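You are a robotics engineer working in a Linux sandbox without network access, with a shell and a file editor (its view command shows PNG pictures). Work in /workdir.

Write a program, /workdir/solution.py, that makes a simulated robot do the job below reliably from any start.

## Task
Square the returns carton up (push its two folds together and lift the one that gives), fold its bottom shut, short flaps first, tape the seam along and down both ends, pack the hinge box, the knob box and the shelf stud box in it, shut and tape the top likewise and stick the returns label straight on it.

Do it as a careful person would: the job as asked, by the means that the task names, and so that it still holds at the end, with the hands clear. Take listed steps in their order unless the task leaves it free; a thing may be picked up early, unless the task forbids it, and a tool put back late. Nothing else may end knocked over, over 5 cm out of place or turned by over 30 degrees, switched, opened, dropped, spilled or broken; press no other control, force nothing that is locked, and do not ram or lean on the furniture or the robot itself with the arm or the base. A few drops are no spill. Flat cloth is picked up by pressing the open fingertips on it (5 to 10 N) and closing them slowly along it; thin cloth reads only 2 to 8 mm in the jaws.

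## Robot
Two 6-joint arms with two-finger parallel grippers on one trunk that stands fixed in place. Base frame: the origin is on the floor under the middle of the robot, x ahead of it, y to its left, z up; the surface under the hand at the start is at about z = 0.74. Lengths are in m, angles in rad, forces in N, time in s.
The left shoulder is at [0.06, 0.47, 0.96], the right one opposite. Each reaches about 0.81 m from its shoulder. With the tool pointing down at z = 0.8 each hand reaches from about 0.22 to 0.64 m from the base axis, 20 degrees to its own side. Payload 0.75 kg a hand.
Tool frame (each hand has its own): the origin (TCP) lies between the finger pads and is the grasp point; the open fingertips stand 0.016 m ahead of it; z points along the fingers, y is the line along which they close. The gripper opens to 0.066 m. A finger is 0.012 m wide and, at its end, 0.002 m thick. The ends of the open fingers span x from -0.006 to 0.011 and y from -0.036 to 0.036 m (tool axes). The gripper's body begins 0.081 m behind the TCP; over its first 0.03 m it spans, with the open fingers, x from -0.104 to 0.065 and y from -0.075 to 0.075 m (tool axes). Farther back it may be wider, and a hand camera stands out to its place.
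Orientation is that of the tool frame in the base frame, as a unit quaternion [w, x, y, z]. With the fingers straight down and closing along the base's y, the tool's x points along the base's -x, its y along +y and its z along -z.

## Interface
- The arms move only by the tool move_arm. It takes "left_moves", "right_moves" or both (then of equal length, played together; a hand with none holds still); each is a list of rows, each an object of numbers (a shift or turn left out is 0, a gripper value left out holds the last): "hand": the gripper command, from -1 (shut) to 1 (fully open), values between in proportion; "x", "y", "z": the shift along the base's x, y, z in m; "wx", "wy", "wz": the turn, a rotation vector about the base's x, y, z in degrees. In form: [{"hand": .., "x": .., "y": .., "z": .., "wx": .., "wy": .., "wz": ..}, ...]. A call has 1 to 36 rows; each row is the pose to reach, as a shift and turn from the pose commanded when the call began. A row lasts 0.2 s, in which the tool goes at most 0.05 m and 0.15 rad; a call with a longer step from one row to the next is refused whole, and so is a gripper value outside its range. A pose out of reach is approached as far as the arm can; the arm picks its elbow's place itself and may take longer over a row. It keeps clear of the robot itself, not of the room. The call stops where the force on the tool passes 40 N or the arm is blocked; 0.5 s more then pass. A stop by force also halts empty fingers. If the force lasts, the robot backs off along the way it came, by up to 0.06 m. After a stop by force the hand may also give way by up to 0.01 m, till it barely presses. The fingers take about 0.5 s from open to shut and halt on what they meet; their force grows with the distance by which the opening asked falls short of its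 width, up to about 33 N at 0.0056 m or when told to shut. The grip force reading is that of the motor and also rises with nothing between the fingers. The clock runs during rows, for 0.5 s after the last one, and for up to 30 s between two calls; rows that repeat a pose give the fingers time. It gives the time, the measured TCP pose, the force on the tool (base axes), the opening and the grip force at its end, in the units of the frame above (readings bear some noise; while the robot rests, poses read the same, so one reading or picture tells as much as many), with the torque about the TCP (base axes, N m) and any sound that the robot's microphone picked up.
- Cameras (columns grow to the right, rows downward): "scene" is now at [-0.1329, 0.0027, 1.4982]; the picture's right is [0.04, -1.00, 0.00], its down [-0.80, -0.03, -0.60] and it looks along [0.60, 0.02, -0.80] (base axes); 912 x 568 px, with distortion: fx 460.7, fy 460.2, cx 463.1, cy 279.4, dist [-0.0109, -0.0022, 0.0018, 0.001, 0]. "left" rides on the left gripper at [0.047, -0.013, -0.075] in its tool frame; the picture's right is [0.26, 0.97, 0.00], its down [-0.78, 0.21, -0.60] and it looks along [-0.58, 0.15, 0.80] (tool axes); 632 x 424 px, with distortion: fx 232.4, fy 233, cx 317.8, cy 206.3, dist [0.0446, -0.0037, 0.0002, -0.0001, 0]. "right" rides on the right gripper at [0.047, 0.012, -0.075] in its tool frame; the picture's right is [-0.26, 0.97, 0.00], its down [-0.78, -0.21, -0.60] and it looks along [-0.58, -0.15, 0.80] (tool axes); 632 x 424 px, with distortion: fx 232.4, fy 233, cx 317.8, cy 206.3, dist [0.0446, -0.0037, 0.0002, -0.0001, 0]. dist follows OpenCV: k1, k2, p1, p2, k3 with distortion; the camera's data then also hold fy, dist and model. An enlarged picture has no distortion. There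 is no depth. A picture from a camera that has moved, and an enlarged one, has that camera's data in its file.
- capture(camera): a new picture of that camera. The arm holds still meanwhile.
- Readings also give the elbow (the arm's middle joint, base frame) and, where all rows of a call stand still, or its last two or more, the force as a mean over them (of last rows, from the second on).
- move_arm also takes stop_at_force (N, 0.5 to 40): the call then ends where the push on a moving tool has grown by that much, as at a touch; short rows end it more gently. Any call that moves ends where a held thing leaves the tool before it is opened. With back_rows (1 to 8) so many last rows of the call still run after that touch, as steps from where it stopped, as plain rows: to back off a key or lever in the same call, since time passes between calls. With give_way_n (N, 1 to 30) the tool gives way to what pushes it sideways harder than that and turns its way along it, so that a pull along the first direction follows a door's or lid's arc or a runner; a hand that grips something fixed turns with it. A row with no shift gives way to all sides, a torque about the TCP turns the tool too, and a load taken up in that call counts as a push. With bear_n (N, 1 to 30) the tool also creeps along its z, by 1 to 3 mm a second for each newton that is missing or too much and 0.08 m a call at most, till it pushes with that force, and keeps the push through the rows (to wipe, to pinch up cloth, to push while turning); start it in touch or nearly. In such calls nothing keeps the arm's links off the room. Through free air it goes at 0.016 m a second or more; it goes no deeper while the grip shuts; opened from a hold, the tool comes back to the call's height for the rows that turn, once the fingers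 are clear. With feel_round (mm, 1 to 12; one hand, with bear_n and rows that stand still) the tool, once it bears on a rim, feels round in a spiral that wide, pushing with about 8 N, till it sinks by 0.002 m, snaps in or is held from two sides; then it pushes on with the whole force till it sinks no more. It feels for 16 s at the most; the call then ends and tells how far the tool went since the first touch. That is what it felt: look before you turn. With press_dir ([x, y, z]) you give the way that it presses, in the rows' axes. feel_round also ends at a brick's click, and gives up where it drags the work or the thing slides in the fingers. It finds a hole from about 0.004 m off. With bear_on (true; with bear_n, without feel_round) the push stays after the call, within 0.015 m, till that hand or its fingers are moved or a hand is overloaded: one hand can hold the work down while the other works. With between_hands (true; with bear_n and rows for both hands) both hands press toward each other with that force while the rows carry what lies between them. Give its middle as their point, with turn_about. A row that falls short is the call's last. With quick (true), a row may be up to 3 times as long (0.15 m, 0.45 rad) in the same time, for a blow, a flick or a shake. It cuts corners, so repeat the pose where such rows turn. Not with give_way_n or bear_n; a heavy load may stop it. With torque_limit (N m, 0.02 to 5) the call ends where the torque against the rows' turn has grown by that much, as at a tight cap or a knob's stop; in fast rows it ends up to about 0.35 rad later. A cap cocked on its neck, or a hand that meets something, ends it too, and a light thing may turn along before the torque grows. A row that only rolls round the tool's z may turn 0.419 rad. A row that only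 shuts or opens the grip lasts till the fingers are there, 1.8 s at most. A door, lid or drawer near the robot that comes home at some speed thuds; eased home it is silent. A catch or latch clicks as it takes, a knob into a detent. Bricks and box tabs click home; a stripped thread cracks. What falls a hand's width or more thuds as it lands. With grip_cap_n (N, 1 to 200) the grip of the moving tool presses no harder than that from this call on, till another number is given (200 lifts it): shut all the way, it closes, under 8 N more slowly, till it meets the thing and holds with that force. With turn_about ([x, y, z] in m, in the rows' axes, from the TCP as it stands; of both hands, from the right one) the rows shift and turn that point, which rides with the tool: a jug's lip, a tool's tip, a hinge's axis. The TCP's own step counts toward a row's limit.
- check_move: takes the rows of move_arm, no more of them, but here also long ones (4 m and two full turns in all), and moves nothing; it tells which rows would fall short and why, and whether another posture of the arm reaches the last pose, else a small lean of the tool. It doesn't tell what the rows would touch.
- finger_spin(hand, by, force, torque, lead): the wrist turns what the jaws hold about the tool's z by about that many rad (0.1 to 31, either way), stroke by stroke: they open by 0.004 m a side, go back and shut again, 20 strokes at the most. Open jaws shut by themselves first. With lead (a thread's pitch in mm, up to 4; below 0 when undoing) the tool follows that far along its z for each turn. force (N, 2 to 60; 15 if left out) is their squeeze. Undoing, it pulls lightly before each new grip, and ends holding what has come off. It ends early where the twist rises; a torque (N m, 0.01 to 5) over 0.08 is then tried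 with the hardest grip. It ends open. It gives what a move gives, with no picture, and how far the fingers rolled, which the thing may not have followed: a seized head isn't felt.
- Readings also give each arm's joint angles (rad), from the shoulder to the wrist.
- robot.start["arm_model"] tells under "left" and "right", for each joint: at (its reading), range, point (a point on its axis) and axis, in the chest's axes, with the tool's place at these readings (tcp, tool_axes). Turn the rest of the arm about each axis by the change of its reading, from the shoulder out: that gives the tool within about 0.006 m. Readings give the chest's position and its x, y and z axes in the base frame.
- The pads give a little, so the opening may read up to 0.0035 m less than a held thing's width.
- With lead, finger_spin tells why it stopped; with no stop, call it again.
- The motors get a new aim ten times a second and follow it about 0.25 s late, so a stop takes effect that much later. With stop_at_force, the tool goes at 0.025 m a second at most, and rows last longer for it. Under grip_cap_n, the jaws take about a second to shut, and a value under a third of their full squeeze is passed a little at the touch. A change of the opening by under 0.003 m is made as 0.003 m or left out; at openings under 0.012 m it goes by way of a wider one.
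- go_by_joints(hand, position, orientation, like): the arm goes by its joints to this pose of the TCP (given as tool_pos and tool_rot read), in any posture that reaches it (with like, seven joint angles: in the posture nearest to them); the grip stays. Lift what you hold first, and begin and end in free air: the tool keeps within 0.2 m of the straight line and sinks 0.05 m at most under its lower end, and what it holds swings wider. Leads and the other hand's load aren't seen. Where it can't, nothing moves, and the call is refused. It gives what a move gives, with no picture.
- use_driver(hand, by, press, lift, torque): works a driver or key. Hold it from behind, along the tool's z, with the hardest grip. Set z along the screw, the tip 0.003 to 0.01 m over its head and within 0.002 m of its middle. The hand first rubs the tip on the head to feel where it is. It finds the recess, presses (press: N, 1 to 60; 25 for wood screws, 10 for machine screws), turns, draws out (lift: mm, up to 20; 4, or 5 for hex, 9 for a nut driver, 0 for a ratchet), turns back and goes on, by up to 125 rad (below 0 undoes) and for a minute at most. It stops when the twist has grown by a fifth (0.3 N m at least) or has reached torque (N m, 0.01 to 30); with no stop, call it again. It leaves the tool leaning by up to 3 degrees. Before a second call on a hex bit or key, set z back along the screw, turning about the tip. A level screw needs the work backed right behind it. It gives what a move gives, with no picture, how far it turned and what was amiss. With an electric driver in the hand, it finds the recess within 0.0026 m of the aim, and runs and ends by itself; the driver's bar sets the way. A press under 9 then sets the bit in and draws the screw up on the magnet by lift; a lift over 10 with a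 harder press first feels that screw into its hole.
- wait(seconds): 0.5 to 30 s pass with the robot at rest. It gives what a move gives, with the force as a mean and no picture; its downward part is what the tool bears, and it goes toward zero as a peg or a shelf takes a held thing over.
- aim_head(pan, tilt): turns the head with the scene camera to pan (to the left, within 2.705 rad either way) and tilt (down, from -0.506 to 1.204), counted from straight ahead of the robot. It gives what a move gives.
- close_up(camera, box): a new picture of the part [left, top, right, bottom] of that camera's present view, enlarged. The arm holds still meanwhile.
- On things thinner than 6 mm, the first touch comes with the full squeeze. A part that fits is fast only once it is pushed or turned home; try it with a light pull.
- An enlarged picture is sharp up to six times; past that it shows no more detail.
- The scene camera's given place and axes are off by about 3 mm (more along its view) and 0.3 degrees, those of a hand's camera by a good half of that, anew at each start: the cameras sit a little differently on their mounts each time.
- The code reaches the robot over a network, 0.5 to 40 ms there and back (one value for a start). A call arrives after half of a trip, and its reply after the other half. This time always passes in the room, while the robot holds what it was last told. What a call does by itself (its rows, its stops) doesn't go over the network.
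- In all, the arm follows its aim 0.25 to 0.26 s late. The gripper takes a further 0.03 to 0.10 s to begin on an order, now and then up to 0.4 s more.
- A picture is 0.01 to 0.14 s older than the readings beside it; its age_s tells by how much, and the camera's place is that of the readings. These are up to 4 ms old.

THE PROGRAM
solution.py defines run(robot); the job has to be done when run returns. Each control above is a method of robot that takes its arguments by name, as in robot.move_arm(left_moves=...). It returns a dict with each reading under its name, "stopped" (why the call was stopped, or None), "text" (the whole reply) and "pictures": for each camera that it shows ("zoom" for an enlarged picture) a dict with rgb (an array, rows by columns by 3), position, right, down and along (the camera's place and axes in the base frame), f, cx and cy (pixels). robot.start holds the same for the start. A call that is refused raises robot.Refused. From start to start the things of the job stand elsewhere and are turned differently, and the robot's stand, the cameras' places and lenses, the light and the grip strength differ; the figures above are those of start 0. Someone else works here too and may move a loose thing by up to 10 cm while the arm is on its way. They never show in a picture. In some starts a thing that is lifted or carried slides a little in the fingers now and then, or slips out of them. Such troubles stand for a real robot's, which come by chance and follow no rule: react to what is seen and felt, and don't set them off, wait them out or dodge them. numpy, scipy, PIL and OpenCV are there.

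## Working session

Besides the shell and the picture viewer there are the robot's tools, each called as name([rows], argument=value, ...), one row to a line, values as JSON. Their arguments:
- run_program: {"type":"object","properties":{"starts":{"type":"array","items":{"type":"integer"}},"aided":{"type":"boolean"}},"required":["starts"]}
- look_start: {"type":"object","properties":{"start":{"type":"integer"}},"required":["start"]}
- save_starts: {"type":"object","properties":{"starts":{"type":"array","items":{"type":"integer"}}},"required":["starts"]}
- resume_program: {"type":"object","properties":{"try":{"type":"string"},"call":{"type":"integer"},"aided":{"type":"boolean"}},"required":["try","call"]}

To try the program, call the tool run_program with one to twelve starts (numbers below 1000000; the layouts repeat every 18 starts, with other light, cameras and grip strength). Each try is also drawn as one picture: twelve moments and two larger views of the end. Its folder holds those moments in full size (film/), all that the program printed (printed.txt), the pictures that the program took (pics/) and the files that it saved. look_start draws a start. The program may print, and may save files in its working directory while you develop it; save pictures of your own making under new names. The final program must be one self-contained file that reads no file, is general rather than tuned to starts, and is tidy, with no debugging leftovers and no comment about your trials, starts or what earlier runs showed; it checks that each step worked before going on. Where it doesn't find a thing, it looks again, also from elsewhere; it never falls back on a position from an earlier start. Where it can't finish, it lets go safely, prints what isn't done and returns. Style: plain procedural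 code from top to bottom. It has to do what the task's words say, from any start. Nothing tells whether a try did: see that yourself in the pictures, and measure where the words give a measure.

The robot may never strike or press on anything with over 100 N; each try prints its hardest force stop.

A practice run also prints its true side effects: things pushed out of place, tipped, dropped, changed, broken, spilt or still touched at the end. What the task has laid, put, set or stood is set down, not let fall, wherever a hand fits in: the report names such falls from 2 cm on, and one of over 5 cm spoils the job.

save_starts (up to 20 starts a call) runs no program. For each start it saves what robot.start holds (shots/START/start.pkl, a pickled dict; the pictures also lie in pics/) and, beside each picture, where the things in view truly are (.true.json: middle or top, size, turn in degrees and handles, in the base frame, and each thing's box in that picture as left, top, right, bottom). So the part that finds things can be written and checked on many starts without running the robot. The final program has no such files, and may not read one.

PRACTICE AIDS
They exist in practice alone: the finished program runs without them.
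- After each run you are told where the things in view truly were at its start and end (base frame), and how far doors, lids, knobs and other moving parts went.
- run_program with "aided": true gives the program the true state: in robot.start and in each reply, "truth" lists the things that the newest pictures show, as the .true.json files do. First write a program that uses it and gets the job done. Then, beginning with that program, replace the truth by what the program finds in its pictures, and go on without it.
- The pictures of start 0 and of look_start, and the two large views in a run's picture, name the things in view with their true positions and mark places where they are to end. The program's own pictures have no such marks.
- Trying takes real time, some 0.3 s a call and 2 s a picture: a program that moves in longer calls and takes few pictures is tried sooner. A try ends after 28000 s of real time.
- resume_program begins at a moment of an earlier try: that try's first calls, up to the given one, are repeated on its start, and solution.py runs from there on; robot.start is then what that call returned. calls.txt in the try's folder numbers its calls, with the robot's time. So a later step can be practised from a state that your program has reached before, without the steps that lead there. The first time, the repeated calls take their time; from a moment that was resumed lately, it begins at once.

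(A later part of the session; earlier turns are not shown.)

```bash
cd /workdir && cat src/f_boxes.py src/g_bottom.py
```

```text
# --------------------------------------------------------------- the boxes

def persist(action, *arguments, tries=3):
    """Runs an action that starts from what it sees; after trouble, lets go and runs it anew."""
    for left in range(tries - 1, -1, -1):
        try:
            return action(*arguments)
        except RuntimeError as trouble:
            if not left:
                raise
            print('Trying again, because', trouble)
            let_go()


def require(condition, trouble):
    if not condition:
        raise RuntimeError(trouble)


def box_grasp(hand, name, centre, yaw, blocks, leans=(16,)):
    """The margin, heading and lean of the best grasp on a box."""
    options = [(heading(yaw + back), lean) for lean in leans for back in (0, 180)]
    grip = jaws(BOXES[name][2] + 0.02)
    room, best = easiest(hand, [[on_box(centre, way, lean, above, grip) for above in (0, 0.06)]
                                for way, lean in options], blocks)
    return (room, *options[best])


def take_box(hand, name, way, lean):
    """Picks a box up, aiming by the hand's own camera."""
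    centre, yaw = S[name]
    _, length, width, height = BOXES[name]
    grip_width = jaws(width + 0.02)
    travel(**{hand: on_box(centre, way, lean, 0.06, 1)})
    for above in (0.04, None):
        found = find_box(look(hand), name)
        require(found and np.linalg.norm(found[0] - centre) < 0.035, 'the %s is not under the hand' % name)
        centre, way = found[0], heading(bearing(way) + wrap(found[1] - bearing(way), 180))
        if above:
            move(**{hand: on_box(centre, way, lean, above, 1)})
            settle([hand])
    move(**{hand: [on_box(centre, way, lean, above, grip_width) for above in (0.035, 0)]}, speed=0.08)
    require(lag(hand)[2] > -0.016, 'a finger has landed on the ' + name)
    settle([hand])
    grip([hand], -1, 15)
    require(0.022 < opening(hand) < 0.06, 'the fingers have missed the ' + name)
    p, R, _ = measured(hand)
    S['load'][hand] = (cuboid(centre, turn(Z, bearing(way)), vec(length, width, height)) - p) @ R
    S['busy'][hand] = name
    del S['blocks'][name]
    require(move(**{hand: raised(hand, aim(hand), 0.05)}, speed=0.12), 'the %s has slipped' % name)


def set_down(hand, pose):
    """Lowers the held box from just above the pose until it stands, and opens the fingers a little."""
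    name = S['busy'][hand]
    move(**{hand: shifted(pose, Z * 0.022)}, speed=0.1)
    settle([hand])
    require(opening(hand) > 0.022 and press([hand], -Z, 0.005, 0.04), 'the %s has not come to stand' % name)
    grip([hand], jaws(opening(hand) + 0.012))
    S['busy'][hand], S['load'][hand] = None, ()


def out_of_the_way(name, centre, yaw):
    """Whether a box may stay: clear of the work, and in the left hand's reach for packing."""
    blocks = obstacles(name, 'carton') + [block(*S['packing place'], 0.24, 0.3, 0.92)]
    return (distance(S['work room'], [box_block(name, centre, yaw)]).min() > 0.015
            and box_grasp('left', name, centre, yaw, blocks)[0] > 0.006)


def parking_place(hand, name, lean):
    """Where to put a box, as (middle, heading): out of the way if this hand can do that, else within the left's reach."""
    spots = np.array([(x, y, 0) for x in np.arange(S['near edge'] + 0.06, 0.6, 0.02)
                      for y in np.arange(-0.16, S['left edge'] - 0.06, 0.02)])
    blocks, best = obstacles(name), (0, None)
    room = S['work room'][S['work room'][:, 2] < TABLE + 0.06]
    beside = np.min(np.linalg.norm(spots[:, None, :2] - room[:, :2], axis=2), axis=1) - 0.06
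    for yaw in range(-150, 181, 30):
        way = heading(yaw)
        later = [ease('left', [on_box(0 * Z, s * way, 16, above, 1) for above in (0, 0.06)], blocks, spots) for s in (1, -1)]
        margins = np.min([ease(hand, [on_box(0 * Z, way, lean, above, 1) for above in (0, 0.06)], blocks, spots),
                          np.max(later, axis=0), clearance(np.array(footprint(yaw, 0.06, 0.05)), blocks, spots)], axis=0)
        scores = (np.where(margins > 0.004, 1 + np.minimum(margins, 0.025) + np.minimum(beside, 0.03), 0)
                  - 0.02 * np.linalg.norm(spots - S[name][0] * FLAT, axis=1))
        best = max(best, (scores.max(), (spots[scores.argmax()], way)), key=lambda found: found[0])
    return best[1]


def drag_box(name):
    """Slides a box that no hand can grasp to where one can, with a fingertip on its top."""
    centre, yaw = S[name]
    top, blocks = at_height(centre, TABLE + BOXES[name][3]), obstacles(name)
    body = footprint(yaw, BOXES[name][1] / 2, BOXES[name][2] / 2) + centre * FLAT
    for by in (heading(a) * far for far in (0.03, 0.05, 0.08, 0.11) for a in range(180, 540, 30)):
        if (clearance(body, blocks, np.outer((0.4, 0.7, 1), by)).min() > 0.003 and centre[0] + by[0] > S['near edge'] + 0.03
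                and max(box_grasp(hand, name, centre + by, yaw, blocks, (16, 35, 50))[0] for hand in HANDS) > 0.012):
            for hand, lean in ((hand, lean) for lean in (20, 40, 60) for hand in HANDS):
                way = [dragging(hand, top + shift, lean) for shift in (Z * 0.03, 0 * Z, by)]
                if ease(hand, way, blocks)[0] > 0.003:
                    travel(**{hand: way[0]})
                    require(press([hand], -Z, 0.009), 'the fingertip has missed the ' + name)
                    nudge([hand], by, speed=0.04)
                    nudge([hand], Z * 0.04)
                    return hand
    raise RuntimeError('no hand can get at the ' + name)


def shift_box(name):
    """Moves a box one step toward a place where it may stay."""
    centre, yaw = see_box(name)
    for hand in HANDS:
        room, way, lean = box_grasp(hand, name, centre, yaw, obstacles(name), (16, 35, 50))
        place = room > 0.004 and parking_place(hand, name, lean)
        if place:
            take_box(hand, name, way, lean)
            travel(**{hand: on_box(*place, lean, 0.05, None)}, exact=False)
            set_down(hand, on_box(*place, lean, 0, None))
            S[name] = at_height(place[0], centre[2]), bearing(place[1])
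            S['blocks'][name] = [box_block(name, *S[name])]
            move(**{hand: raised(hand, aim(hand), 0.06)})
            break
    else:
        hand = drag_box(name)
    stand_clear([hand])
    see_box(name)


def clear_boxes():
    """Moves the boxes that are in the way or hard to reach, those first that are easiest to take."""
    for _ in range(8):
        names = [name for name in BOXES if not out_of_the_way(name, *S[name])]
        if not names:
            return
        persist(shift_box, max(names, key=lambda name: box_grasp('left', name, *S[name], obstacles(name), (16, 35, 50))[0]))


# ------------------------------------------------- squaring and the bottom

def drag_flat(goal, goal_yaw):
    """Slides the flat carton with a fingertip of each hand, or of the right alone if the left cannot reach."""
    F, yaw = S['carton']
    blocks, ways = obstacles('carton'), {}
    for hand in HANDS:
        options = [[dragging(hand, F + (goal - F) * k * FLAT - heading(yaw + (goal_yaw - yaw) * k) * along * SIDE[hand]
                             + Z * 0.008, lean) for k in np.linspace(0, 1, 4)]
                   for lean in (20, 35, 50, 62) for along in (0.11, 0.15, 0.06)]
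        room, best = easiest(hand, options, blocks)
        if room > 0.003:
            ways[hand] = options[best]
    if len(ways) < 2:
        hand = 'left' if 'left' in ways else 'right'
        options = [[dragging(hand, F + (goal - F) * k * FLAT + Z * 0.008, lean) for k in (0, 0.8)] for lean in (20, 35, 50, 62)]
        ways = {hand: options[easiest(hand, options, blocks)[1]]}
    travel(**{hand: shifted(way[0], Z * 0.025) for hand, way in ways.items()})
    require(press(list(ways), -Z, 0.011), 'the fingertips have not met the flat carton')
    move(**{hand: [shifted(pose, aim(hand)[0] - way[0][0]) for pose in way[1:]] for hand, way in ways.items()}, speed=0.06)
    nudge(list(ways), Z * 0.05)
    S['carton'] = at_height(goal, TABLE), goal_yaw if len(ways) == 2 else yaw


def place_flat():
    F, yaw = see_flat()
    goal, goal_yaw, best = choose(to_square, (-90, -80, -100), F, obstacles('carton'))
    for _ in range(5):
        if suits(to_square, F, yaw, best) and abs(yaw + 90) < 18:
            return
        drag_flat(goal, goal_yaw)
        F, yaw = see_flat()


def fold_span():
    """How far the fingertips of the two hands are apart."""
    tips = [p + R @ TIP for p, R, _ in map(measured, HANDS)]
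    return np.linalg.norm(tips[0] - tips[1])


def close_in(u):
    """From a touch on the table, the fingertips skim it until the folds hold them back; pressed down they would stick."""
    floor = {hand: measured(hand)[0][2] for hand in HANDS}
    nudge(HANDS, Z * 0.005)
    for _ in range(24):
        steps = {}
        for hand in HANDS:
            inward, height = u * SIDE[hand], measured(hand)[0][2] - floor[hand]
            push = lag(hand) @ inward
            if push < 0.013 or height < 0.0005:
                steps[hand] = aim(hand, inward * 0.004 * (push < 0.013) + Z * (0.0018 - height))
        if not steps:
            return
        move(**steps, speed=0.03)


def push_folds():
    """Pushes the two folds together and lifts the right one, until the carton opens into a tube."""
    place_flat()
    F, yaw = S['carton']
    u = heading(yaw)
    travel(*[shifted(pose, Z * 0.028) for pose in at_folds(F, yaw, 0.016)])
    require(press(HANDS, -Z, 0.005), 'the fingertips have not met the table')
    close_in(u)
    move(right=aim('right', Z * 0.085 - u * 0.016), speed=0.06)
    span = fold_span()
    for _ in range(20):
        forces = [vec(*S['reading'][hand + '_contact_force']) for hand in HANDS]
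        relief = (forces[0] - u * (forces[0] @ u) - Z * 7) * 0.0003
        if fold_span() < span - 0.01 or not move(aim('left', u * 0.002 + relief), aim('right', Z * 0.001 - u * 0.004),
                                                 speed=0.012):
            break
    move(aim('left', (0.008 - lag('left') @ u) * u), aim('right', (-0.012 - lag('right') @ u) * u), speed=0.05)
    (left, R, _), (right, _, _) = measured('left'), measured('right')
    F = at_height(left + R @ TIP + u * 0.185, TABLE)
    F += heading(yaw + 90) * ((right - left) @ heading(yaw + 90))
    S['trim']['left'] = S['command']['left'][0] - at_folds(F, yaw, 0)[0][0], S['trim']['left'][1]
    S['trim']['right'] = -u * 0.008, S['trim']['right'][1]
    require(move_both([at_folds(F, yaw, 0, skew) for skew in (42, 55, 70, 80, 88)], speed=0.05), 'the folds do not give')
    call('wait', seconds=20)
    move(aim('left', Z * 0.05 - u * 0.04), [at_folds(F, yaw, 0.005, skew)[1] for skew in (70, 55)]
         + [at_folds(F, yaw, 0.04, 45)[1]], speed=0.08)
    S['carton'] = F, yaw
    require(see_lying(48) > 28, 'the carton has stayed flat')


def see_lying(skew):
    return see_carton(lambda x, y, yaw, skew: lying_panels(*(vec(x, y, 0) + heading(yaw) * 0.075 * (cos(skew) - 1))[:2], yaw, skew),
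                      TABLE, (skew,), (10,))[0]


def stand_up():
    """Lifts the lying tube by its upper bottom flap and stands it on its top flaps."""
    stand_clear(['left'])
    skew = see_lying(48)
    F, yaw = S['carton']
    O = choose(to_stand, [-90], F, obstacles('carton'))[0] + BOTTOM
    hinge = upper_hinge(F, yaw, skew)
    pinch = on_flap(hinge, yaw, 45, 0.8)
    over_edge = hinge - heading(yaw + 90) * 0.058 + Z * 0.004, pinch[1], 0.8
    travel(right=shifted(over_edge, -0.045 * pinch[1][:, 2] - heading(yaw + 90) * 0.01))
    move(right=over_edge, speed=0.08)
    move(right=[on_flap(hinge, yaw, 20, -1)[:1] + (pinch[1], -1)] + [gripping(pinch, -1)] * 4, speed=0.04, grip_cap_n=20)
    way = standing_up(O, skew)
    half = (pinch[0] + way[0][0]) / 2 + Z * 0.01, part_turn(pinch[1], way[0][1], 0.5), -1
    require(move(right=[half] + way, speed=0.08), 'the tube has caught on something')
    grip(['right'], 0.3)
    move(right=raised('right', aim('right'), 0.05))
    S['carton'], S['skew'] = (O, -90), skew
    stand_clear(['right'])


def make_square():
    """Pinches both short flaps and bends the walls past square, by more than they spring back.

    The tube is left a shade over square: from there it cannot sag back under the push on its flaps.
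    """
    spring, rest = 60, 93
    skew, bends = see_tube(S['skew'])
    goal, _, best = choose(to_fold_short, [-90], S['carton'][0], obstacles('carton'))
    for _ in range(6):
        O, yaw = S['carton']
        if abs(skew - rest - 0.5) < 3 and suits(to_fold_short, O, yaw, best):
            return
        pair = short_flap_pinch(O, yaw, skew, 12, 0.5, bends)
        travel(*[shifted(pose, Z * 0.048) for pose in pair])
        move_both([pair], speed=0.08)
        landed = min(lag(hand)[2] for hand in HANDS) < -0.02
        if not landed:
            grip(HANDS, -1)
        held = not landed and min(opening(hand) for hand in HANDS) > 0.001
        if held:
            bend = lambda *angles: move_both([short_flap_pinch(goal + BOTTOM + Z * 0.005, -90, angle, 3, -1)
                                              for angle in angles], speed=0.1)
            if skew < rest - 2.5:
                require(bend((skew + 90) / 2, 90, 90 + spring / 2, 90 + spring), 'the walls do not give')
                call('wait', seconds=15)
                bend(90 + spring / 2)
                spring = min(spring + 6, 70)
            bend(rest)
            nudge(HANDS, -Z * 0.007)
            S['carton'], skew = (goal + BOTTOM, -90), rest
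        grip(HANDS, 0.3)
        move(*[raised(hand, aim(hand), 0.05) for hand in HANDS])
        stand_clear()
        skew, bends = see_tube(skew)
    require(abs(skew - 90) < 7, 'the carton does not stay square')


def lay_short_flaps():
    """Lays the short bottom flaps down with open fingers, which keep the loose tube square meanwhile."""
    O, yaw = S['carton']
    folds = first_folds(O, yaw)
    travel(*[shifted(pose, Z * 0.04) for pose in folds[0]])
    require(move_both(folds, speed=0.07), 'the short flaps do not give')
    call('wait', seconds=5)
    move_both([folding(O, heading(yaw), 0.11, *stage) for stage in ((100, 0.04, 38), (70, 0.045, 38), (35, 0.06, 38),
                                                                    (-10, 0.08, 38))], speed=0.1)
    S['flaps'] = 0, 70


def sink_short_flaps():
    """Bends the short bottom flaps far in and holds them, so that they spring back no higher than level."""
    folds = deep_folds(*see_standing())
    travel(*[shifted(pose, Z * 0.03) for pose in folds[0]])
    require(move_both(folds, speed=0.06), 'the short flaps do not give')
    call('wait', seconds=20)
    move_both([folds[3], folds[1], [shifted(pose, Z * 0.04) for pose in folds[0]]], speed=0.1)
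    S['flaps'] = 0, 90


# ------------------------------------------------------ turning and shutting

def stroke(by, over, goal):
    """Squeezes the carton between two fingertips, slides it to over, turns it there and slides it to goal."""
    O, yaw = S['carton']
    shut = min(S['flaps']) >= 90
    normal = max((yaw + 90 * k for k in range(-8, 9) if 35 < yaw + 90 * k < 145),
                 key=lambda a: abs(np.clip(a + by, min(a, 42), max(a, 138)) - a) - 0.01 * abs(a - 90))
    part = np.clip(normal + by, min(normal, 42), max(normal, 138)) - normal
    goal = goal if abs(part - by) < 1 else over
    squeeze = -0.009 if shut else -0.006
    stages = ([(O, 0, squeeze)] + [(over, part * k, squeeze) for k in np.linspace(0, 1, 2 + int(abs(part) / 12))]
              + [(goal, part, squeeze), (goal, part, 0.025)])
    travel(*turning(O, yaw, normal, 0.022, shut))
    require(move_both([turning(at_height(place, O[2]), yaw + a, normal + a, gap, shut) for place, a, gap in stages],
                      speed=0.08), 'the carton does not slide')
    S['carton'] = at_height(goal, O[2]), yaw + part


def arrange(needs, yaws, extra=0):
    """Slides and turns the standing carton until it suits a step; extra turns it end for end on the way."""
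    O, yaw = see_standing()
    blocks = obstacles('carton')
    over = choose(to_turn(O[2], min(S['flaps']) >= 90), [0], O, blocks)[0]
    goal, goal_yaw, best = choose(needs, yaws, O, blocks)
    goal_yaw += extra + 180 * np.floor((yaw - goal_yaw + 100) / 180)
    for _ in range(8):
        if abs(goal_yaw - yaw) < (25 if len(yaws) > 1 else 6) and suits(needs, O, wrap(yaw, 180), best):
            break
        stroke(goal_yaw - yaw, over if abs(goal_yaw - yaw) > 30 else (O + goal) / 2, goal)
        O, yaw = see_standing()
    require(abs(goal_yaw - yaw) < 30, 'the carton does not turn')
    S['carton'] = O, wrap(yaw, 180)
    return S['carton']


def spread_flaps():
    """Bends the long flaps outward, so that the hands can reach into the carton from its sides."""
    O, yaw = S['carton']
    spreads = spreading(O, yaw)
    travel(*spreads[0])
    require(move_both(spreads[1:], speed=0.08), 'the long flaps do not spread')
    call('wait', seconds=2)
    move_both([beside(O, yaw, 0.13, 0.07, 35), beside(O, yaw, 0.15, 0.14, 40)], speed=0.12)
    S['flaps'] = -62, S['flaps'][1]


def fold_short():
    """Bends the short flaps far in and holds them, so that they spring back no higher than level."""
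    O, yaw = see_standing()
    folds = short_folds(O, yaw)
    travel(*[shifted(pose, Z * 0.045) for pose in folds[0]])
    require(move_both(folds, speed=0.07), 'the short flaps do not give')
    call('wait', seconds=20)
    move_both([folds[-3], folds[-5], [shifted(pose, Z * 0.05) for pose in folds[-6]]], speed=0.1)
    S['flaps'] = S['flaps'][0], 90


def over_lid(hand):
    """How high the lower edge of the fingertips is over the shut carton."""
    p, R, _ = measured(hand)
    return (p + R @ TIP_EDGE - lid(S['carton'][0]))[2]


def hold_seam():
    """With both long flaps under the hands, the left takes them over and the right leaves."""
    O, yaw = S['carton']
    S['trim']['left'] = S['trim']['left'][0] * Z * 0.5, S['trim']['left'][1]
    move(left=[on_lid(O, yaw, -0.06, 0.022, 0.006, 'left', 0), holding_seam(O, yaw, 0.016)],
         right=aim('right', heading(yaw) * 0.05), speed=0.05)
    move(left=holding_seam(O, yaw, -0.018), speed=0.05)
    move(right=aim('right', Z * 0.06 - heading(yaw + 90) * 0.05))
    S['flaps'], S['busy']['left'] = (90, 90), 'seam'


def fold_long():
    O, yaw = see_standing()
    folds = long_folds(O, yaw)
    travel(*folds[0])
    require(bear_through(folds[1:], 0.055), 'the long flaps jam')
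    require(max(map(over_lid, HANDS)) < 0.012, 'the long flaps have not come down')
    hold_seam()
    see_standing()
```

```bash
cd /workdir && cat src/h_tape.py src/i_tape.py src/j_pack.py src/z_run.py; cat dev/harness.py; cat o.sh p.sh
```

```text
# ---------------------------------------------------------------- the tape

def gun_way(gun):
    """The way of rolling this gun upright that suits the right arm."""
    ways = [rolling_up(gun, swerve) for swerve in (-30, -45, -15, -60, 0)]
    return ways[easiest('right', ways, obstacles('gun'))[1]]


def carry_gun(poses, **options):
    require(move(right=poses, **options) and opening('right') > 0.01, 'the tape gun has slipped or caught')


def take_gun():
    gun = see_gun()
    way = gun_way(gun)
    travel(right=gripping(shifted(way[0], Z * 0.07), 0.4))
    move(right=gripping(way[0], 0.4), speed=0.07)
    require(lag('right')[2] > -0.018, 'a finger has landed on the tape gun')
    settle(['right'])
    grip(['right'], -1)
    require(0.011 < opening('right') < 0.024, 'the fingers have missed the handle of the tape gun')
    S['busy']['right'], S['load']['right'] = 'tape gun', gun_load()
    del S['blocks']['gun']
    carry_gun(way[1:], spin=24)


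def put_gun_back():
    way = gun_way(S['gun home'])
    travel(right=way[-1])
    carry_gun([shifted(pose, Z * 0.002) for pose in way[-2::-1]], speed=0.08, spin=24)
    grip(['right'], 0.4)
    S['busy']['right'], S['load']['right'] = None, ()
    nudge(['right'], Z * 0.08)
    stand_clear(['right'])
    see_gun()


def roller_point():
    p, R, _ = measured('right')
    return p + R @ roller_in_hand()


def sight_gun(touching=False):
    """Measures from the head how the gun hangs in the hand; with the roller on the lid its distance is known too."""
    p, R, _ = measured('right')
    offset, in_hand = gun_in_hand()
    picture = look_close(p + R @ offset, 0.36)
    found = find_hanging_gun(picture, p + R @ offset, R @ in_hand)
    require(found, 'the tape gun is not in the hand')
    middle, hangs = found
    if touching:
        roller = middle + hangs @ ROLLER
        middle = middle + on_level(picture, project(picture, roller), lid(S['carton'][0])[2] + 0.012) - roller
    S['gun in hand'] = R.T @ (middle - p), R.T @ hangs
    S['load']['right'] = gun_load()


def hover(along, above):
    carry_gun(taping(*S['carton'], along, above), speed=0.1)
    settle(['right'])


def feel_lid():
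    """Brings the roller over the seam and lets it touch the lid, to learn where it really is."""
    travel(right=taping(*S['carton'], 0.07, 0.055))
    sight_gun()
    hover(0.07, 0.035)
    require(press(['right'], -Z, 0.01, 0.06), 'the roller has not met the lid')
    sight_gun(touching=True)
    hover(0.07, 0.04)


def roll_tape(way, depth, spots):
    """Presses the roller on along way and rolls it through spots (along the seam, over the lid), steering it as it goes."""
    O, yaw = S['carton']
    u, n = heading(yaw), heading(yaw + 90)
    path = np.cross(way, n)
    nudge(['right'], way * 0.008, speed=0.05)
    free = lag('right') @ way
    for along, above in spots:
        for _ in range(20):
            miss = lid(O) + u * along + Z * above - roller_point()
            lacking = depth + free - lag('right') @ way
            if abs(miss @ path) < 0.004 and abs(miss @ n) < 0.007 and lacking < 0.003:
                break
            if miss @ way < -0.045 or max(abs(lag('right') @ n), abs(lag('right') @ path - path[2] * GUN_SAG)) > 0.055:
                return
            carry_gun(aim('right', way * np.clip(lacking, -0.004, 0.008) + n * 0.6 * (miss @ n)
                          + path * np.clip(miss @ path, -0.012, 0.012)), speed=0.05)


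def tape_wall():
    O, yaw = S['carton']
    hover(0.148, 0.04)
    hover(0.148, -0.014)
    roll_tape(-heading(yaw), 0.019, [(0.1255, -0.014), (0.1255, -0.048)])
    carry_gun([taping(O, yaw, 0.152, -0.045), taping(O, yaw, 0.152, 0.06)], speed=0.1)


def tape_top(first, last):
    hover(first, 0.033)
    roll_tape(-Z, 0.021, [(first, 0.012), (last, 0.012)])
    carry_gun(aim('right', Z * 0.075 + heading(S['carton'][1]) * 0.03), speed=0.1)


def tape_gaps():
    """Looks at the seam: the places along its top that lack tape, and whether the near wall has its tape."""
    O, yaw = see_standing()
    return find_tape(look_close(lid(O), 0.26), O, yaw)


def tape_half(wall):
    """Tapes the far half of the seam and, if asked, the far wall, while the left hand holds the carton."""
    take_gun()
    feel_lid()
    if wall:
        tape_wall()
    for tries in range(4):
        O, yaw = S['carton']
        carry_gun(shifted(taping(O, yaw, 0.1, 0.07), -heading(yaw + 90) * 0.08))
        gaps = [along for along in tape_gaps()[0] if along > 0]
        if not gaps:
            break
        if tries:
            feel_lid()
        tape_top(max(gaps) + 0.002 + 0.003 * tries, min(gaps) - 0.018)
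    put_gun_back()
    require(len(gaps) < 3, 'the tape does not take')


def tape_seam():
    """Tapes the far half, turns the carton end for end and goes on so, until both ends have been seen taped."""
    far_wall, gaps = False, [0.1]
    for _ in range(7):
        if not far_wall or any(along > 0 for along in gaps):
            if not S['busy']['left']:
                travel(left=holding_seam(*S['carton'], 0.025))
                require(press(['left'], -Z, 0.016), 'the left hand has missed the carton')
                S['busy']['left'] = 'seam'
            tape_half(not far_wall)
            move(left=aim('left', Z * 0.07))
            S['busy']['left'] = None
        stand_clear()
        gaps, near_wall = tape_gaps()
        if far_wall and near_wall and not gaps:
            return
        arrange(to_tape(S['carton'][0][2]), SEAM_YAWS, -180)
        far_wall, gaps = near_wall, [-along for along in gaps]
    raise RuntimeError('the tape has gaps')


# ---------------------------------------------------------------- packing

def turn_over():
    """Lifts the carton between the hands, rolls it upright and sets it down where it is to be packed."""
    goal, goal_yaw, _ = choose(to_pack, SEAM_YAWS, S['carton'][0], obstacles('carton'))
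    O, yaw = arrange(to_lift, [goal_yaw])
    goal = goal + TOP
    travel(*rolling_over(O, yaw, 180, 0.03, -15))
    require(move_both([rolling_over(O, yaw, 180, -0.014, -15)], speed=0.04), 'the hands have caught on the carton')
    way = flipping(O, goal, yaw, -0.014)
    require(move_both(way[1:-1], speed=0.08, spin=29) and move_both(way[-1:], speed=0.04), 'the carton has caught on something')
    move_both([rolling_over(goal + Z * 0.008, yaw, 0, 0.03, 27), rolling_over(goal + Z * 0.16, yaw, 0, 0.05, 40)], speed=0.08)
    S['carton'], S['flaps'] = (goal, yaw), (0, 0)


def pack_box(name, along, above):
    centre, yaw = see_box(name)
    _, way, lean = box_grasp('left', name, centre, yaw, obstacles(name))
    take_box('left', name, way, lean)
    O, yaw = S['carton']
    travel(left=in_carton(O, yaw, 0, 0.125))
    move(left=[in_carton(O, yaw, 0, 0.05 + above / 2), in_carton(O, yaw, along, 0.05 + above / 2)], speed=0.08)
    set_down('left', in_carton(O, yaw, along, above))
    move(left=[in_carton(O, yaw, along, 0.06), in_carton(O, yaw, 0, 0.13)], speed=0.12)


def let_go():
    for hand in HANDS:
        move(**{hand: [aim(hand, grip=1)] * 3 + [raised(hand, aim(hand), 0.06)]})
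        S['busy'][hand], S['load'][hand] = None, ()
    stand_clear()


def run(robot):
    start_up(robot)


# ---- development harness ----
import pickle as _pk, base64 as _b64, zlib as _zl, time as _tm, traceback as _tb
np.set_printoptions(precision=3, suppress=True, linewidth=200)
T = {}; _LOG = {}; _PICS = []; V = {'n': _BASE, 'verbose': 0, 'keep': 0}
class _Spy:
    def __init__(s, robot): s._r = robot; s.start = robot.start; s.Refused = robot.Refused
    def __getattr__(s, name):
        f = getattr(s._r, name)
        def g(**kw):
            r = f(**kw); V['n'] += 1; V['last'] = r
            if 'truth' in r: T.clear(); T.update({t['name']: t for t in r['truth']}); V.setdefault('all', {}).update(T)
            if name in ('capture', 'close_up') and V['keep']:
                _PICS.append((V['n'], list(r['pictures'].values())[0], dict(T), {k: v for k, v in S.items() if k in ('carton', 'flaps', 'wood', 'gun in hand', 'command', 'trim', 'near edge', 'left edge')}, {k: v for k, v in S['reading'].items() if k not in ('pictures', 'truth')}))
            if r.get('sound') and 'none' not in str(r['sound']).lower(): print('   SOUND #%d' % V['n'], r['sound'])
            if name == 'move_arm':
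                if r['stopped']: print('   STOP #%d' % V['n'], r['stopped'])
                for line in r['text'].split('\n'):
                    if 'short by' in line: print('   SHORT #%d' % V['n'], line[:260])
                if V['verbose']: S['reading'] = r; V['show'] = 1
            return r
        return g
def hands(tag=''):
    r = S['reading']; s = '   %s #%d' % (tag, V['n'])
    for h in HANDS: s += ' %s%s lag%s F%s o%.0f' % (h[0], measured(h)[0], np.round(lag(h) * 1000).astype(int), np.round(r[h + '_contact_force']).astype(int), opening(h) * 1000)
    print(s)
def true_carton():
    c = T.get('returns carton'); w = [(k, T['returns carton %s wall' % k]) for k in ('left', 'right', 'back') if 'returns carton %s wall' % k in T]
    if not c or not w: return None
    th = 180 - w[0][1]['now'] if w[0][0] == 'back' else w[0][1]['now']
    u = heading(c['yaw']); t = unit(-vec(*w[0][1]['axis'])); u = unit(u - t * (u @ t)); n = np.cross(u, t)
    return vec(*c['centre']) + 0.00175 * n + 0.075 * (cos(th) * u + sin(th) * n), bearing(u), t, th
def cs():
    c = true_carton()
    s = 'O%s y%.1f t%s th%.1f ' % (c[0], c[1], np.round(c[2], 1), c[3]) if c else ' '.join('w%.1f' % f['now'] for k, f in T.items() if 'left wall' in k) + ' '
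    for k, f in sorted(T.items()):
        if 'flap' in k and abs(f['now']) > 3: s += '%s=%.0f ' % (''.join(w[0] for w in k.split()[2:4]), f['now'])
    return s
def mark(tag=''):
    d = {k: v for k, v in S.items() if k != 'robot' and not k.endswith(' view')}
    d['reading'] = {k: v for k, v in S['reading'].items() if k not in ('pictures', 'truth')}
    if 'scene view' in S: d['scene view'] = {k: (v.shape if k == 'rgb' else v) for k, v in S['scene view'].items() if k == 'rgb' or np.size(v) < 10}
    _LOG[V['n']] = _pk.dumps(d); print('MARK %d %s t=%.0f real=%.0f %s' % (V['n'], tag, S['reading']['t'], _tm.time() - V['t0'], cs()))
def _after(name, report):
    if name not in globals(): return
    f = globals()[name]
    def g(*a, **k):
        r = f(*a, **k)
        try: report(r, *a, **k)
        except Exception as e: print('   (monitor %s: %r)' % (name, e))
        return r
    g.__name__ = name; globals()[name] = g
def _err(name, c, yaw, off=0):
    t = T.get(name)
    return '%s %.0f' % (c[:2], yaw) + (' err %s %.1f' % (np.round((c[:2] - t['centre'][:2]) * 1000), wrap(yaw - t['yaw'] - off, 180)) if t else ' no truth')
def _carton_report(r, *a, **k):
    c = true_carton(); O, yaw = S['carton']
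    print('   carton #%d %s %.1f %s m%.2f' % (V['n'], O[:2], yaw, np.round(r), V.get('match', 0)), 'err %s %.1f' % (np.round((O - c[0])[:2] * 1000), wrap(yaw - c[1], 180)) if c else '', cs().split(']')[-1])
def _move_report(r, *a, **k):
    if V.pop('show', 0): hands(cs().split(']')[-1] if V['verbose'] > 1 else '')
    for h in HANDS:
        q = S['reading'][h + '_joint angles']
        if (q[5] < -0.05) != V.get('back' + h, False): V['back' + h] = q[5] < -0.05; print('   wrist', h, 'bent back' if q[5] < -0.05 else 'usual', '#%d' % V['n'])
_after('move', _move_report)
_after('find_carton', lambda r, *a, **k: V.update(match=r[1]))
_after('see_carton', _carton_report)
_after('see_box', lambda r, name: print('   %s #%d' % (name, V['n']), _err(name, *r)))
_after('see_label', lambda r: print('   label', _err('returns label', *r, 90)))
_after('see_gun', lambda r: print('   gun', _err('blue tape gun', vec(*r[:2]), r[2]), r[3]))
_after('choose', lambda r, needs, *a: V.get('quiet') or print('   choose', needs.__qualname__.split('.')[0], r[0][:2], r[1], '%.0f' % (r[2] * 1000)))
_after('take_box', lambda r, hand, name, way, lean: (hands('took %s %.0f %d' % (name, bearing(way), lean)), name in T and print('      box-tip', np.round(measured(hand)[1].T @ (T[name]['centre'] - measured(hand)[0] - measured(hand)[1] @ TIP) * 1000), T[name]['tilt'])))
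_after('find_tape', lambda r, *a: print('   tape #%d' % V['n'], ''.join('.' if any(abs(g - a) < 0.001 for g in r[0]) else '#' for a in np.linspace(-0.099, 0.099, 10)), 'near wall', r[1]))
def _gun_report(r, *a, **k):
    o, ih = gun_in_hand(); d = np.degrees(turn_between(np.diag([-1.0, 1, -1]), ih)); print('   sight #%d roller' % V['n'], np.round((roller_in_hand() - vec(-0.1855, -0.033, -0.007)) * 1000), 'turn', np.round(d))
_after('sight_gun', _gun_report)
def roller(tag=''):
    O, yaw = S['carton']; B = turn(Z, yaw); print('   %s #%d roller %s lag %s F%s o%.0f' % (tag, V['n'], np.round((roller_point() - lid(O)) @ B * 1000), np.round(lag('right') @ B * 1000), np.round(S['reading']['right_contact_force'] @ B), opening('right') * 1000))
_after('carry_gun', lambda r, *a, **k: V.get('roll') and roller())
_after('roll_tape', lambda r, *a, **k: roller('rolled'))
_plan = plan_work
def plan_work(): V['quiet'] = 1; _plan(); V['quiet'] = 0
for _n in _TRACE.split(): _after(_n, lambda r, *a, _n=_n, **k: mark(_n))
def blank(): call('close_up', camera='scene', box=[0, 0, 64, 40])
def peek(size=0.4, point=None): look_close(S['carton'][0] + Z * 0.03 if point is None else point, size)
_run = run
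def run(robot):
    spy = _Spy(robot); V['t0'] = _tm.time()
    try:
        if not _STATE and not _PLAN: return _run(spy)
        if _STATE:
            S.update(_pk.loads(_zl.decompress(_b64.b64decode(_STATE)))); S['robot'] = spy
            S['scene view']['rgb'] = np.zeros(S['scene view']['rgb'], np.uint8)
        else: start_up(spy)
        exec(_PLAN, globals())
    except Exception: print(''.join(_tb.format_exc().splitlines(True)[-9:])); hands('at error'); mark('error')
    finally:
        _pk.dump(_LOG, open('states.pkl', 'wb'))
        if _PICS: _pk.dump(_PICS, open('pics.pkl', 'wb'))
        blank()
#!/bin/bash
# o.sh [n] : printed.txt of the newest run(s)
cd /workdir; r=$(ls runs | tail -1 | cut -d_ -f1); for d in runs/${1:-$r}_*; do echo "== $d"; grep -vE "${SKIP:-^$}" $d/printed.txt | cut -c1-${W:-190} | tail -${N:-70}; done
#!/bin/bash
# p.sh cols width [first last] [rundir] : montage of the program's pictures of the newest run
cd /workdir; d=${5:-$(tools/last.sh)}
f=$(ls $d/pics/*.png | grep -v '/000_' | grep -E "${PAT:-.}" | sed -n "${3:-1},${4:-99}p")
python3 tools/mont.py m.png $1 $2 $f
```

```bash
cd /workdir && cat dev/e33.py dev/e34.py dev/e36.py dev/e40.py dev/e42.py
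```

```text
def flip_pair(Cg,u,rho,gap,beta):
    n=np.cross(Z,u); m=Z*np.cos(np.radians(rho))+u*np.sin(np.radians(rho))
    return tip(Cg+n*(0.0785+gap),ori(rot(Z,10)@-n,62),-1),tip(Cg-n*(0.0785+gap),side_hand(n,m,beta),1,A(0.002,0,0.016))
def run(robot):
    init(robot); S['r']=robot.aim_head(pan=-0.05,tilt=0.9); look_truth()
    O,u,n,t,T=carton(); Cg=A(O[0],O[1],0.866)
    L,R=flip_pair(Cg,u,180,0.03,-15)
    move(left=rel('left',Z*0.05),right=[(A(0.5,-0.24,0.98),ori(Y,45))])
    move(left=[(L[0]+Z*0.08,L[1],-1)],right=[flip_pair(Cg+Z*0.06,u,r,0.08,b)[1] for r,b in ((0,30),(60,10),(120,0),(180,-15))],w=0.74)
    reach(left=L,right=R); brief('beside')
    both([flip_pair(Cg,u,180,-0.014,-15)],v=0.04); brief('squeeze'); cs()
    both([flip_pair(Cg+Z*0.065,u,180,-0.014,0)],v=0.08); brief('lift'); cs()
    for r0 in (180,120,60):
        both([flip_pair(Cg+Z*0.07,u,r,-0.014,0) for r in np.linspace(r0-10,r0-60,6)],w=0.5); brief('roll'); cs()
    both([flip_pair(A(O[0],O[1],0.81),u,0,-0.014,25)],v=0.08); cs()
    both([flip_pair(A(O[0],O[1],0.79),u,0,-0.014,27)],v=0.04); brief('down'); cs()
    both([flip_pair(A(O[0],O[1],0.80),u,0,0.03,27)],v=0.06); cs()
    both([flip_pair(A(O[0],O[1],0.96),u,0,0.05,40)]); cs(); zoom(O,0.3,pic=snap())
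def pack(name,lean,off,uc,floor,slide=0):
    look_truth(); b=truth(name); c=A(*b['centre']); d=hd(b['yaw']); top=c[2]+b['size'][2]/2
    if d@unit(c-shoulder('left'))<0: d=-d
    P=A(c[0],c[1],top-0.02)+d*off; R=ori(d,lean)
    move(left=(pose('left')[0]*A(1,1,0)+Z*0.97,None)); move(left=tip(P*A(1,1,0)+Z*0.95,R,1)); reach(left=tip(P+Z*0.04,R,1)); move(left=rel('left',-Z*0.04),v=0.06)
    move(left=[(None,None,-1)]*6,grip_cap_n=15); brief('grip'); z0=pose('left')[0][2]
    move(left=rel('left',Z*0.19)); brief('up'); look_truth(); print(truth(name))
    O,u,n=upright(); R=ori(u,lean); Q=A(O[0],O[1],top-0.02+floor)+u*(uc+off)
    reach(left=[tip(Q-u*slide+n*0.1+Z*0.17,R),tip(Q-u*slide+Z*0.15,R)]); b=truth(name); print('over',b and A(*b['centre'])-O)
    move(left=rel('left',-Z*0.135),v=0.1); cs('low')
    if slide: move(left=rel('left',u*slide),v=0.05)
    move(left=rel('left',-Z*0.015),v=0.03); brief('set'); cs(); w=S['r']['left_opening']
    move(left=[(None,None,(w+0.01)/0.033-1)]*3); move(left=rel('left',Z*0.16),v=0.1); look_truth(); print(name,truth(name) and (A(*truth(name)['centre'])-O,truth(name)['tilt'])); cs()
def repark(name,Q,yaw):
    look_truth(); b=truth(name); c=A(*b['centre']); R=ori(hd(b['yaw']),0); P=A(c[0],c[1],0.758)
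    move(left=tip(P+Z*0.17,R,1)); reach(left=tip(P+Z*0.04,R,1)); move(left=rel('left',-Z*0.04),v=0.06)
    move(left=[(None,None,-1)]*6,grip_cap_n=15); R=ori(hd(yaw),0); Q=A(Q[0],Q[1],0.76)
    move(left=[rel('left',Z*0.07),tip(Q+Z*0.07,R),tip(Q,R)],v=0.15); move(left=[(None,None,1)]*3); move(left=rel('left',Z*0.12))
def run(robot):
    init(robot)
    repark('knob box',(0.36,0.27),-70)
    pack('knob box',30,-0.024,0.064,0.007,0.03)
    pack('hinge box',20,0.03,-0.04,0.007)
    move(left=(A(0.35,0.25,1.0),None)); zoom(carton()[0],0.3,pic=snap())
def short_top(O,u,ang,r,lean):
    a=np.radians(ang); n=np.cross(Z,u); out=[]
    for s,d in ((-1,rot(Z,25)@-n),(1,rot(Z,-8)@n)):
        H=O+Z*0.0475+u*s*0.11; e=-u*s
        P=H+r*(e*np.sin(a)+Z*np.cos(a))+0.006*(-e*np.cos(a)+Z*np.sin(a))
        out.append(tip(P,ori(d,lean),-1))
    return out
def long_pair(O,n,off,z,lean):
    return tip(A(O[0],O[1],z)+n*off,ori(-n,lean),1),tip(A(O[0],O[1],z)-n*off,ori(n,lean),1)
def run(robot):
    init(robot); look_truth(); O,u,n=upright(); C=A(O[0],O[1],0); E=A(0.002,0,0.016)
    move(left=long_pair(O,n,0.17,0.97,55)[0],right=tip(C-n*0.04+Z*0.92,ori(n,35),1,E))
    reach(left=long_pair(O,n,0.17,0.855,55)[0],right=tip(C-n*0.04+Z*0.88,ori(n,35),1,E)); cs()
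    move(right=rel('right',-Z*0.058),v=0.06); cs('wedge')
    move(left=[long_pair(O,n,*a)[0] for a in ((0.135,0.86,55),(0.11,0.89,55))],v=0.08); cs()
    F=lambda a,r=0.06: flap_pair(O,-n,0.075,a,r,55,top=0.0515)
    move(left=[F(a)[0] for a in (0,20,40,60)],v=0.06); cs()
    move(left=[F(a,0.05)[0] for a in (80,95,105)],v=0.05); cs('left down')
    move(right=[rel('right',Z*0.09-n*0.01),long_pair(O,n,0.17,0.93,55)[1],long_pair(O,n,0.17,0.855,55)[1]]); cs()
    move(right=[long_pair(O,n,*a)[1] for a in ((0.135,0.86,55),(0.11,0.89,55))]+[F(a)[1] for a in (0,20,40,60)]+[F(a,0.05)[1] for a in (80,95,105)],v=0.07); cs('right down')
    top=O[2]+0.055; C=A(O[0],O[1],top); E=A(0.011,0,0.016); d=-n
    move(left=[tip(C-d*0.03+Z*0.004,ori(d,60),1,E),tip(C+d*0.014-u*0.045+Z*0.004,ori(d,66),0,E),tip(C+d*0.014-u*0.045-Z*0.016,ori(d,66),0,E)],v=0.05); cs('press')
    move(right=rel('right',A(0,-0.05,0.06))); cs('alone'); zoom(C,0.25,pic=snap())
def run(robot):
    init(robot); look_truth()
    b=truth('returns label'); d=hd(b['yaw']+90); E=A(*b['centre'])-d*0.057; R=pinch_rot(d,25,1)
    move(left=[(E-d*0.06+Z*0.16,ori(d,30),0.4),(E-d*0.06+Z*0.09,R)]); reach(left=tip(E-d*0.02+Z*0.006,R,0.4)); lb('pre'); snap('left'); zoom(E,0.15,pic=snap())
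    move(left=rel('left',d*0.036-Z*0.008),v=0.05); lb('in'); snap('left'); zoom(E,0.15,pic=snap())
    move(left=[(None,None,-1)]*4,grip_cap_n=200); lb('shut'); snap('left'); zoom(E,0.15,pic=snap())
    move(left=rel('left',-d*0.02+Z*0.03),v=0.04); lb('lift')
    move(left=rel('left',-d*0.03+Z*0.07),v=0.06); lb('lift'); snap('left'); zoom(E+Z*0.08,0.2,pic=snap())
def run(robot):
    init(robot); look_truth(); O,u,n=upright(); top=O[2]+0.055; C=A(O[0],O[1],top)+n*0.03
    R=pinch_rot(u,20,1); P=C-u*0.055; Rr=ori(n,30); E=A(0.011,0,0.016)
    move(left=[(A(0.40,0.15,0.95),R),(P+Z*0.085,R)],right=[(A(0.45,-0.3,0.98),ori(hd(50),20)),tip(C+u*0.04-n*0.12+Z*0.08,Rr,-1,E)],v=0.15); look_truth(); lb('over'); b=truth('returns label')
    e=(C-u*0.006-A(*b['centre']))*A(1,1,0); R=rot(Z,np.degrees(np.arctan2(u[1],u[0]))-90-b['yaw'])@R
    move(left=(S['cmd']['left'][0]+e,R)); move(left=rel('left',-Z*0.074),v=0.05); lb('down')
    reach(right=[tip(C+u*0.04+Z*0.05,Rr,-1,E),tip(C+u*0.04+Z*0.025,Rr,-1,E)]); move(right=rel('right',-Z*0.04),v=0.05); lb('press'); brief()
    move(left=[(None,None,-0.6)]*3); lb('open'); zoom(C,0.2,pic=snap())
    for k in range(3): move(left=(S['cmd']['left'][0]-u*0.014+Z*0.003,rot(n,5)@S['cmd']['left'][1]),v=0.04); lb('back')
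    zoom(C,0.2,pic=snap())
    move(left=rel('left',Z*0.06),v=0.06); lb('up'); move(left=rel('left',n*0.2)); move(right=rel('right',Z*0.04)); lb('free'); zoom(C,0.2,pic=snap())
    for s in (0.02,0,-0.02,-0.043):
        reach(right=tip(C+u*s+Z*0.025,Rr,-1,E),n=1); move(right=rel('right',-Z*0.04),v=0.06); move(right=rel('right',Z*0.04)); lb('dab')
    move(right=rel('right',Z*0.04-n*0.1)); zoom(C,0.2,pic=snap()); cs()
```

```bash
cd /workdir && grep -n "roller\|rolled\|sight\|tape #" runs/085_start0/printed.txt | cut -c1-150 | head -70
```

```text
2:    #195 roller [ 329. -477. -114.] lag [ 9. -2. 26.] F[ 4. -1. -6.] o22
4:   sight #199 roller [ 1. -1.  3.] turn [-0. -5.  0.]
5:    #200 roller [70. -2. 31.] lag [ 2.  5. 30.] F[ 4.  3. -4.] o22
6:   sight #205 roller [-16.  14.  -0.] turn [-0. -6.  0.]
7:    #206 roller [72. -3. 36.] lag [ 0.  8. 35.] F[ 0. -0. -6.] o22
8:    #208 roller [145.   3.  53.] lag [ 4.  5. 22.] F[-3. -3. -5.] o22
9:    #210 roller [148.   2.  -8.] lag [ 4.  4. 16.] F[ 0.  1. -2.] o22
10:    #213 roller [142.  -3. -19.] lag [-6.  9. 31.] F[ 5.  3. -4.] o22
11:    #214 roller [140.  -6. -18.] lag [-11.  13.  35.] F[ 8.  4. -7.] o22
12:    #215 roller [137.  -7. -16.] lag [-17.  18.  38.] F[ 8.  3. -7.] o22
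13:    #216 roller [135.  -4. -14.] lag [-19.  19.  38.] F[ 9.  3. -7.] o22
14:    #217 roller [135.  -2. -17.] lag [-20.  19.  29.] F[ 8.  2. -4.] o22
15:    #218 roller [135.   1. -18.] lag [-21.  17.  18.] F[ 5. -1. -2.] o22
16:    #219 roller [135.   4. -18.] lag [-21.  14.   6.] F[ 5. -1.  2.] o22
17:    #220 roller [131.   1. -36.] lag [-17.  14.  12.] F[ 5.  0. -3.] o22
18:    #221 roller [130.  -2. -49.] lag [-20.  17.  13.] F[ 6.  0. -2.] o22
19:   rolled #221 roller [130.  -2. -49.] lag [-20.  17.  13.] F[ 6.  0. -2.] o22
20:    #222 roller [152.  -0.  35.] lag [ 5.  4. 41.] F[ 1.  0. -7.] o22
21:    #223 roller [104. -78.  62.] lag [ 1.  2. 24.] F[ 3.  3. -4.] o22
23:   tape #225 ..#.#..... near wall False
24:    #226 roller [99. -5. 27.] lag [ 6.  9. 23.] F[-4. -3. -4.] o22
25:    #230 roller [101.   0.  22.] lag [-2.  7. 17.] F[ 1.  0. -2.] o22
26:    #231 roller [101.   1.  16.] lag [-2.  7. 15.] F[ 1. -1. -3.] o22
27:    #232 roller [100.   0.   7.] lag [-1.  7. 16.] F[ 1.  0. -4.] o22
28:    #233 roller [101.   1.   2.] lag [-1.  6. 13.] F[-0. -1. -2.] o22
29:    #234 roller [100.   2.  -1.] lag [-0.  4.  8.] F[ 0. -0.  0.] o22
30:    #235 roller [100.   2.  -8.] lag [1. 3. 7.] F[0. 0. 1.] o22
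31:    #236 roller [100.   4.  -9.] lag [ 2. -0.  0.] F[ 0. -0.  5.] o22
32:    #237 roller [100.   4.  -9.] lag [ 3. -3. -5.] F[1. 1. 7.] o22
33:    #238 roller [97.  0. -9.] lag [-6. -2. -5.] F[4. 2. 8.] o22
34:    #239 roller [86. -1. -9.] lag [-8. -1. -5.] F[4. 0. 8.] o22
35:    #240 roller [ 76.  -0. -10.] lag [-9. -1. -5.] F[4. 2. 8.] o22
36:    #241 roller [ 63.   0. -10.] lag [-8. -1. -5.] F[4. 2. 8.] o22
37:    #242 roller [ 50.  -0. -10.] lag [-7. -1. -5.] F[4. 2. 8.] o22
38:    #243 roller [ 38.  -0. -10.] lag [-7. -1. -5.] F[4. 1. 7.] o22
39:    #244 roller [ 26.  -1. -10.] lag [-8. -1. -5.] F[3. 2. 7.] o22
40:    #245 roller [ 18.  -1. -11.] lag [-11.   0.  -5.] F[5. 3. 7.] o22
41:    #246 roller [ 15.  -3. -11.] lag [-20.   2.  -5.] F[6. 1. 6.] o22
42:    #247 roller [  8.  -3. -11.] lag [-26.   5.  -5.] F[7. 0. 7.] o22
43:    #248 roller [  3.  -4. -12.] lag [-32.   7.  -5.] F[10. -0.  7.] o22
44:    #249 roller [ -4.  -1. -12.] lag [-35.   7.  -5.] F[ 9. -1.  7.] o23
45:   rolled #249 roller [ -4.  -1. -12.] lag [-35.   7.  -5.] F[ 9. -1.  7.] o23
46:    #250 roller [-5. -4. 22.] lag [-5. 10. 36.] F[ 3.  2. -8.] o22
47:    #251 roller [ 99. -76.  73.] lag [ 3.  5. 19.] F[-3. -1. -4.] o22
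49:   tape #253 ..#.#####. near wall False
50:   sight #257 roller [-15.  16.  -5.] turn [ 0. -8. -1.]
51:    #258 roller [71. -1. 42.] lag [ 3.  4. 16.] F[-0. -0. -1.] o22
52:   sight #266 roller [  7. -16.  -5.] turn [-0. -8.  5.]
53:    #267 roller [66. -2. 32.] lag [ 7.  5. 24.] F[-3. -2. -4.] o22
54:    #270 roller [107.  -2.  38.] lag [ 4.  7. 22.] F[-4. -2. -5.] o22
55:    #273 roller [106.   0.  24.] lag [-1.  6. 15.] F[-1. -0. -2.] o22
56:    #274 roller [103.   1.  15.] lag [-0.  6. 16.] F[ 1. -0. -3.] o22
57:    #275 roller [104.   2.   9.] lag [ 0.  4. 14.] F[ 1.  1. -1.] o22
58:    #276 roller [108.   0.   2.] lag [-4.  5. 13.] F[ 2.  1. -1.] o22
59:    #277 roller [110.  -0.  -1.] lag [-10.   5.   8.] F[4. 0. 1.] o22
60:    #278 roller [108.  -6. -15.] lag [-15.  11.  14.] F[ 4.  0. -2.] o22
61:    #279 roller [106.  -5. -22.] lag [-16.  13.  13.] F[ 5. -1. -2.] o22
62:    #280 roller [105.  -2. -30.] lag [-18.  13.  13.] F[ 5.  0. -1.] o22
63:    #281 roller [105.  -1. -38.] lag [-19.  14.  13.] F[ 4. -0. -1.] o22
64:   rolled #281 roller [105.  -1. -38.] lag [-19.  14.  13.] F[ 4. -0. -1.] o22
65:    #282 roller [109.   8.  11.] lag [ 7.  4. 39.] F[-1.  1. -7.] o22
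66:    #283 roller [106. -74.  66.] lag [-2.  1. 26.] F[ 5.  2. -4.] o22
68:   tape #285 ..#..##### near wall False
69:    #289 roller [ 359. -459. -149.] lag [ 5.  1. 18.] F[ 4. -0. -3.] o22
73:   tape #297 ....###### near wall False
79:    #331 roller [ 251. -524. -116.] lag [ 7. -4. 26.] F[ 3. -2. -8.] o22
81:   sight #335 roller [  5. -39. -12.] turn [ -1. -10.  11.]
82:    #336 roller [68.  1. 49.] lag [ 3.  2. 20.] F[ 1.  2. -2.] o22
83:   sight #344 roller [ 22. -65.  -8.] turn [ -1. -10.  16.]
84:    #345 roller [66. -1. 33.] lag [ 8.  2. 22.] F[-4. -2. -5.] o22
```

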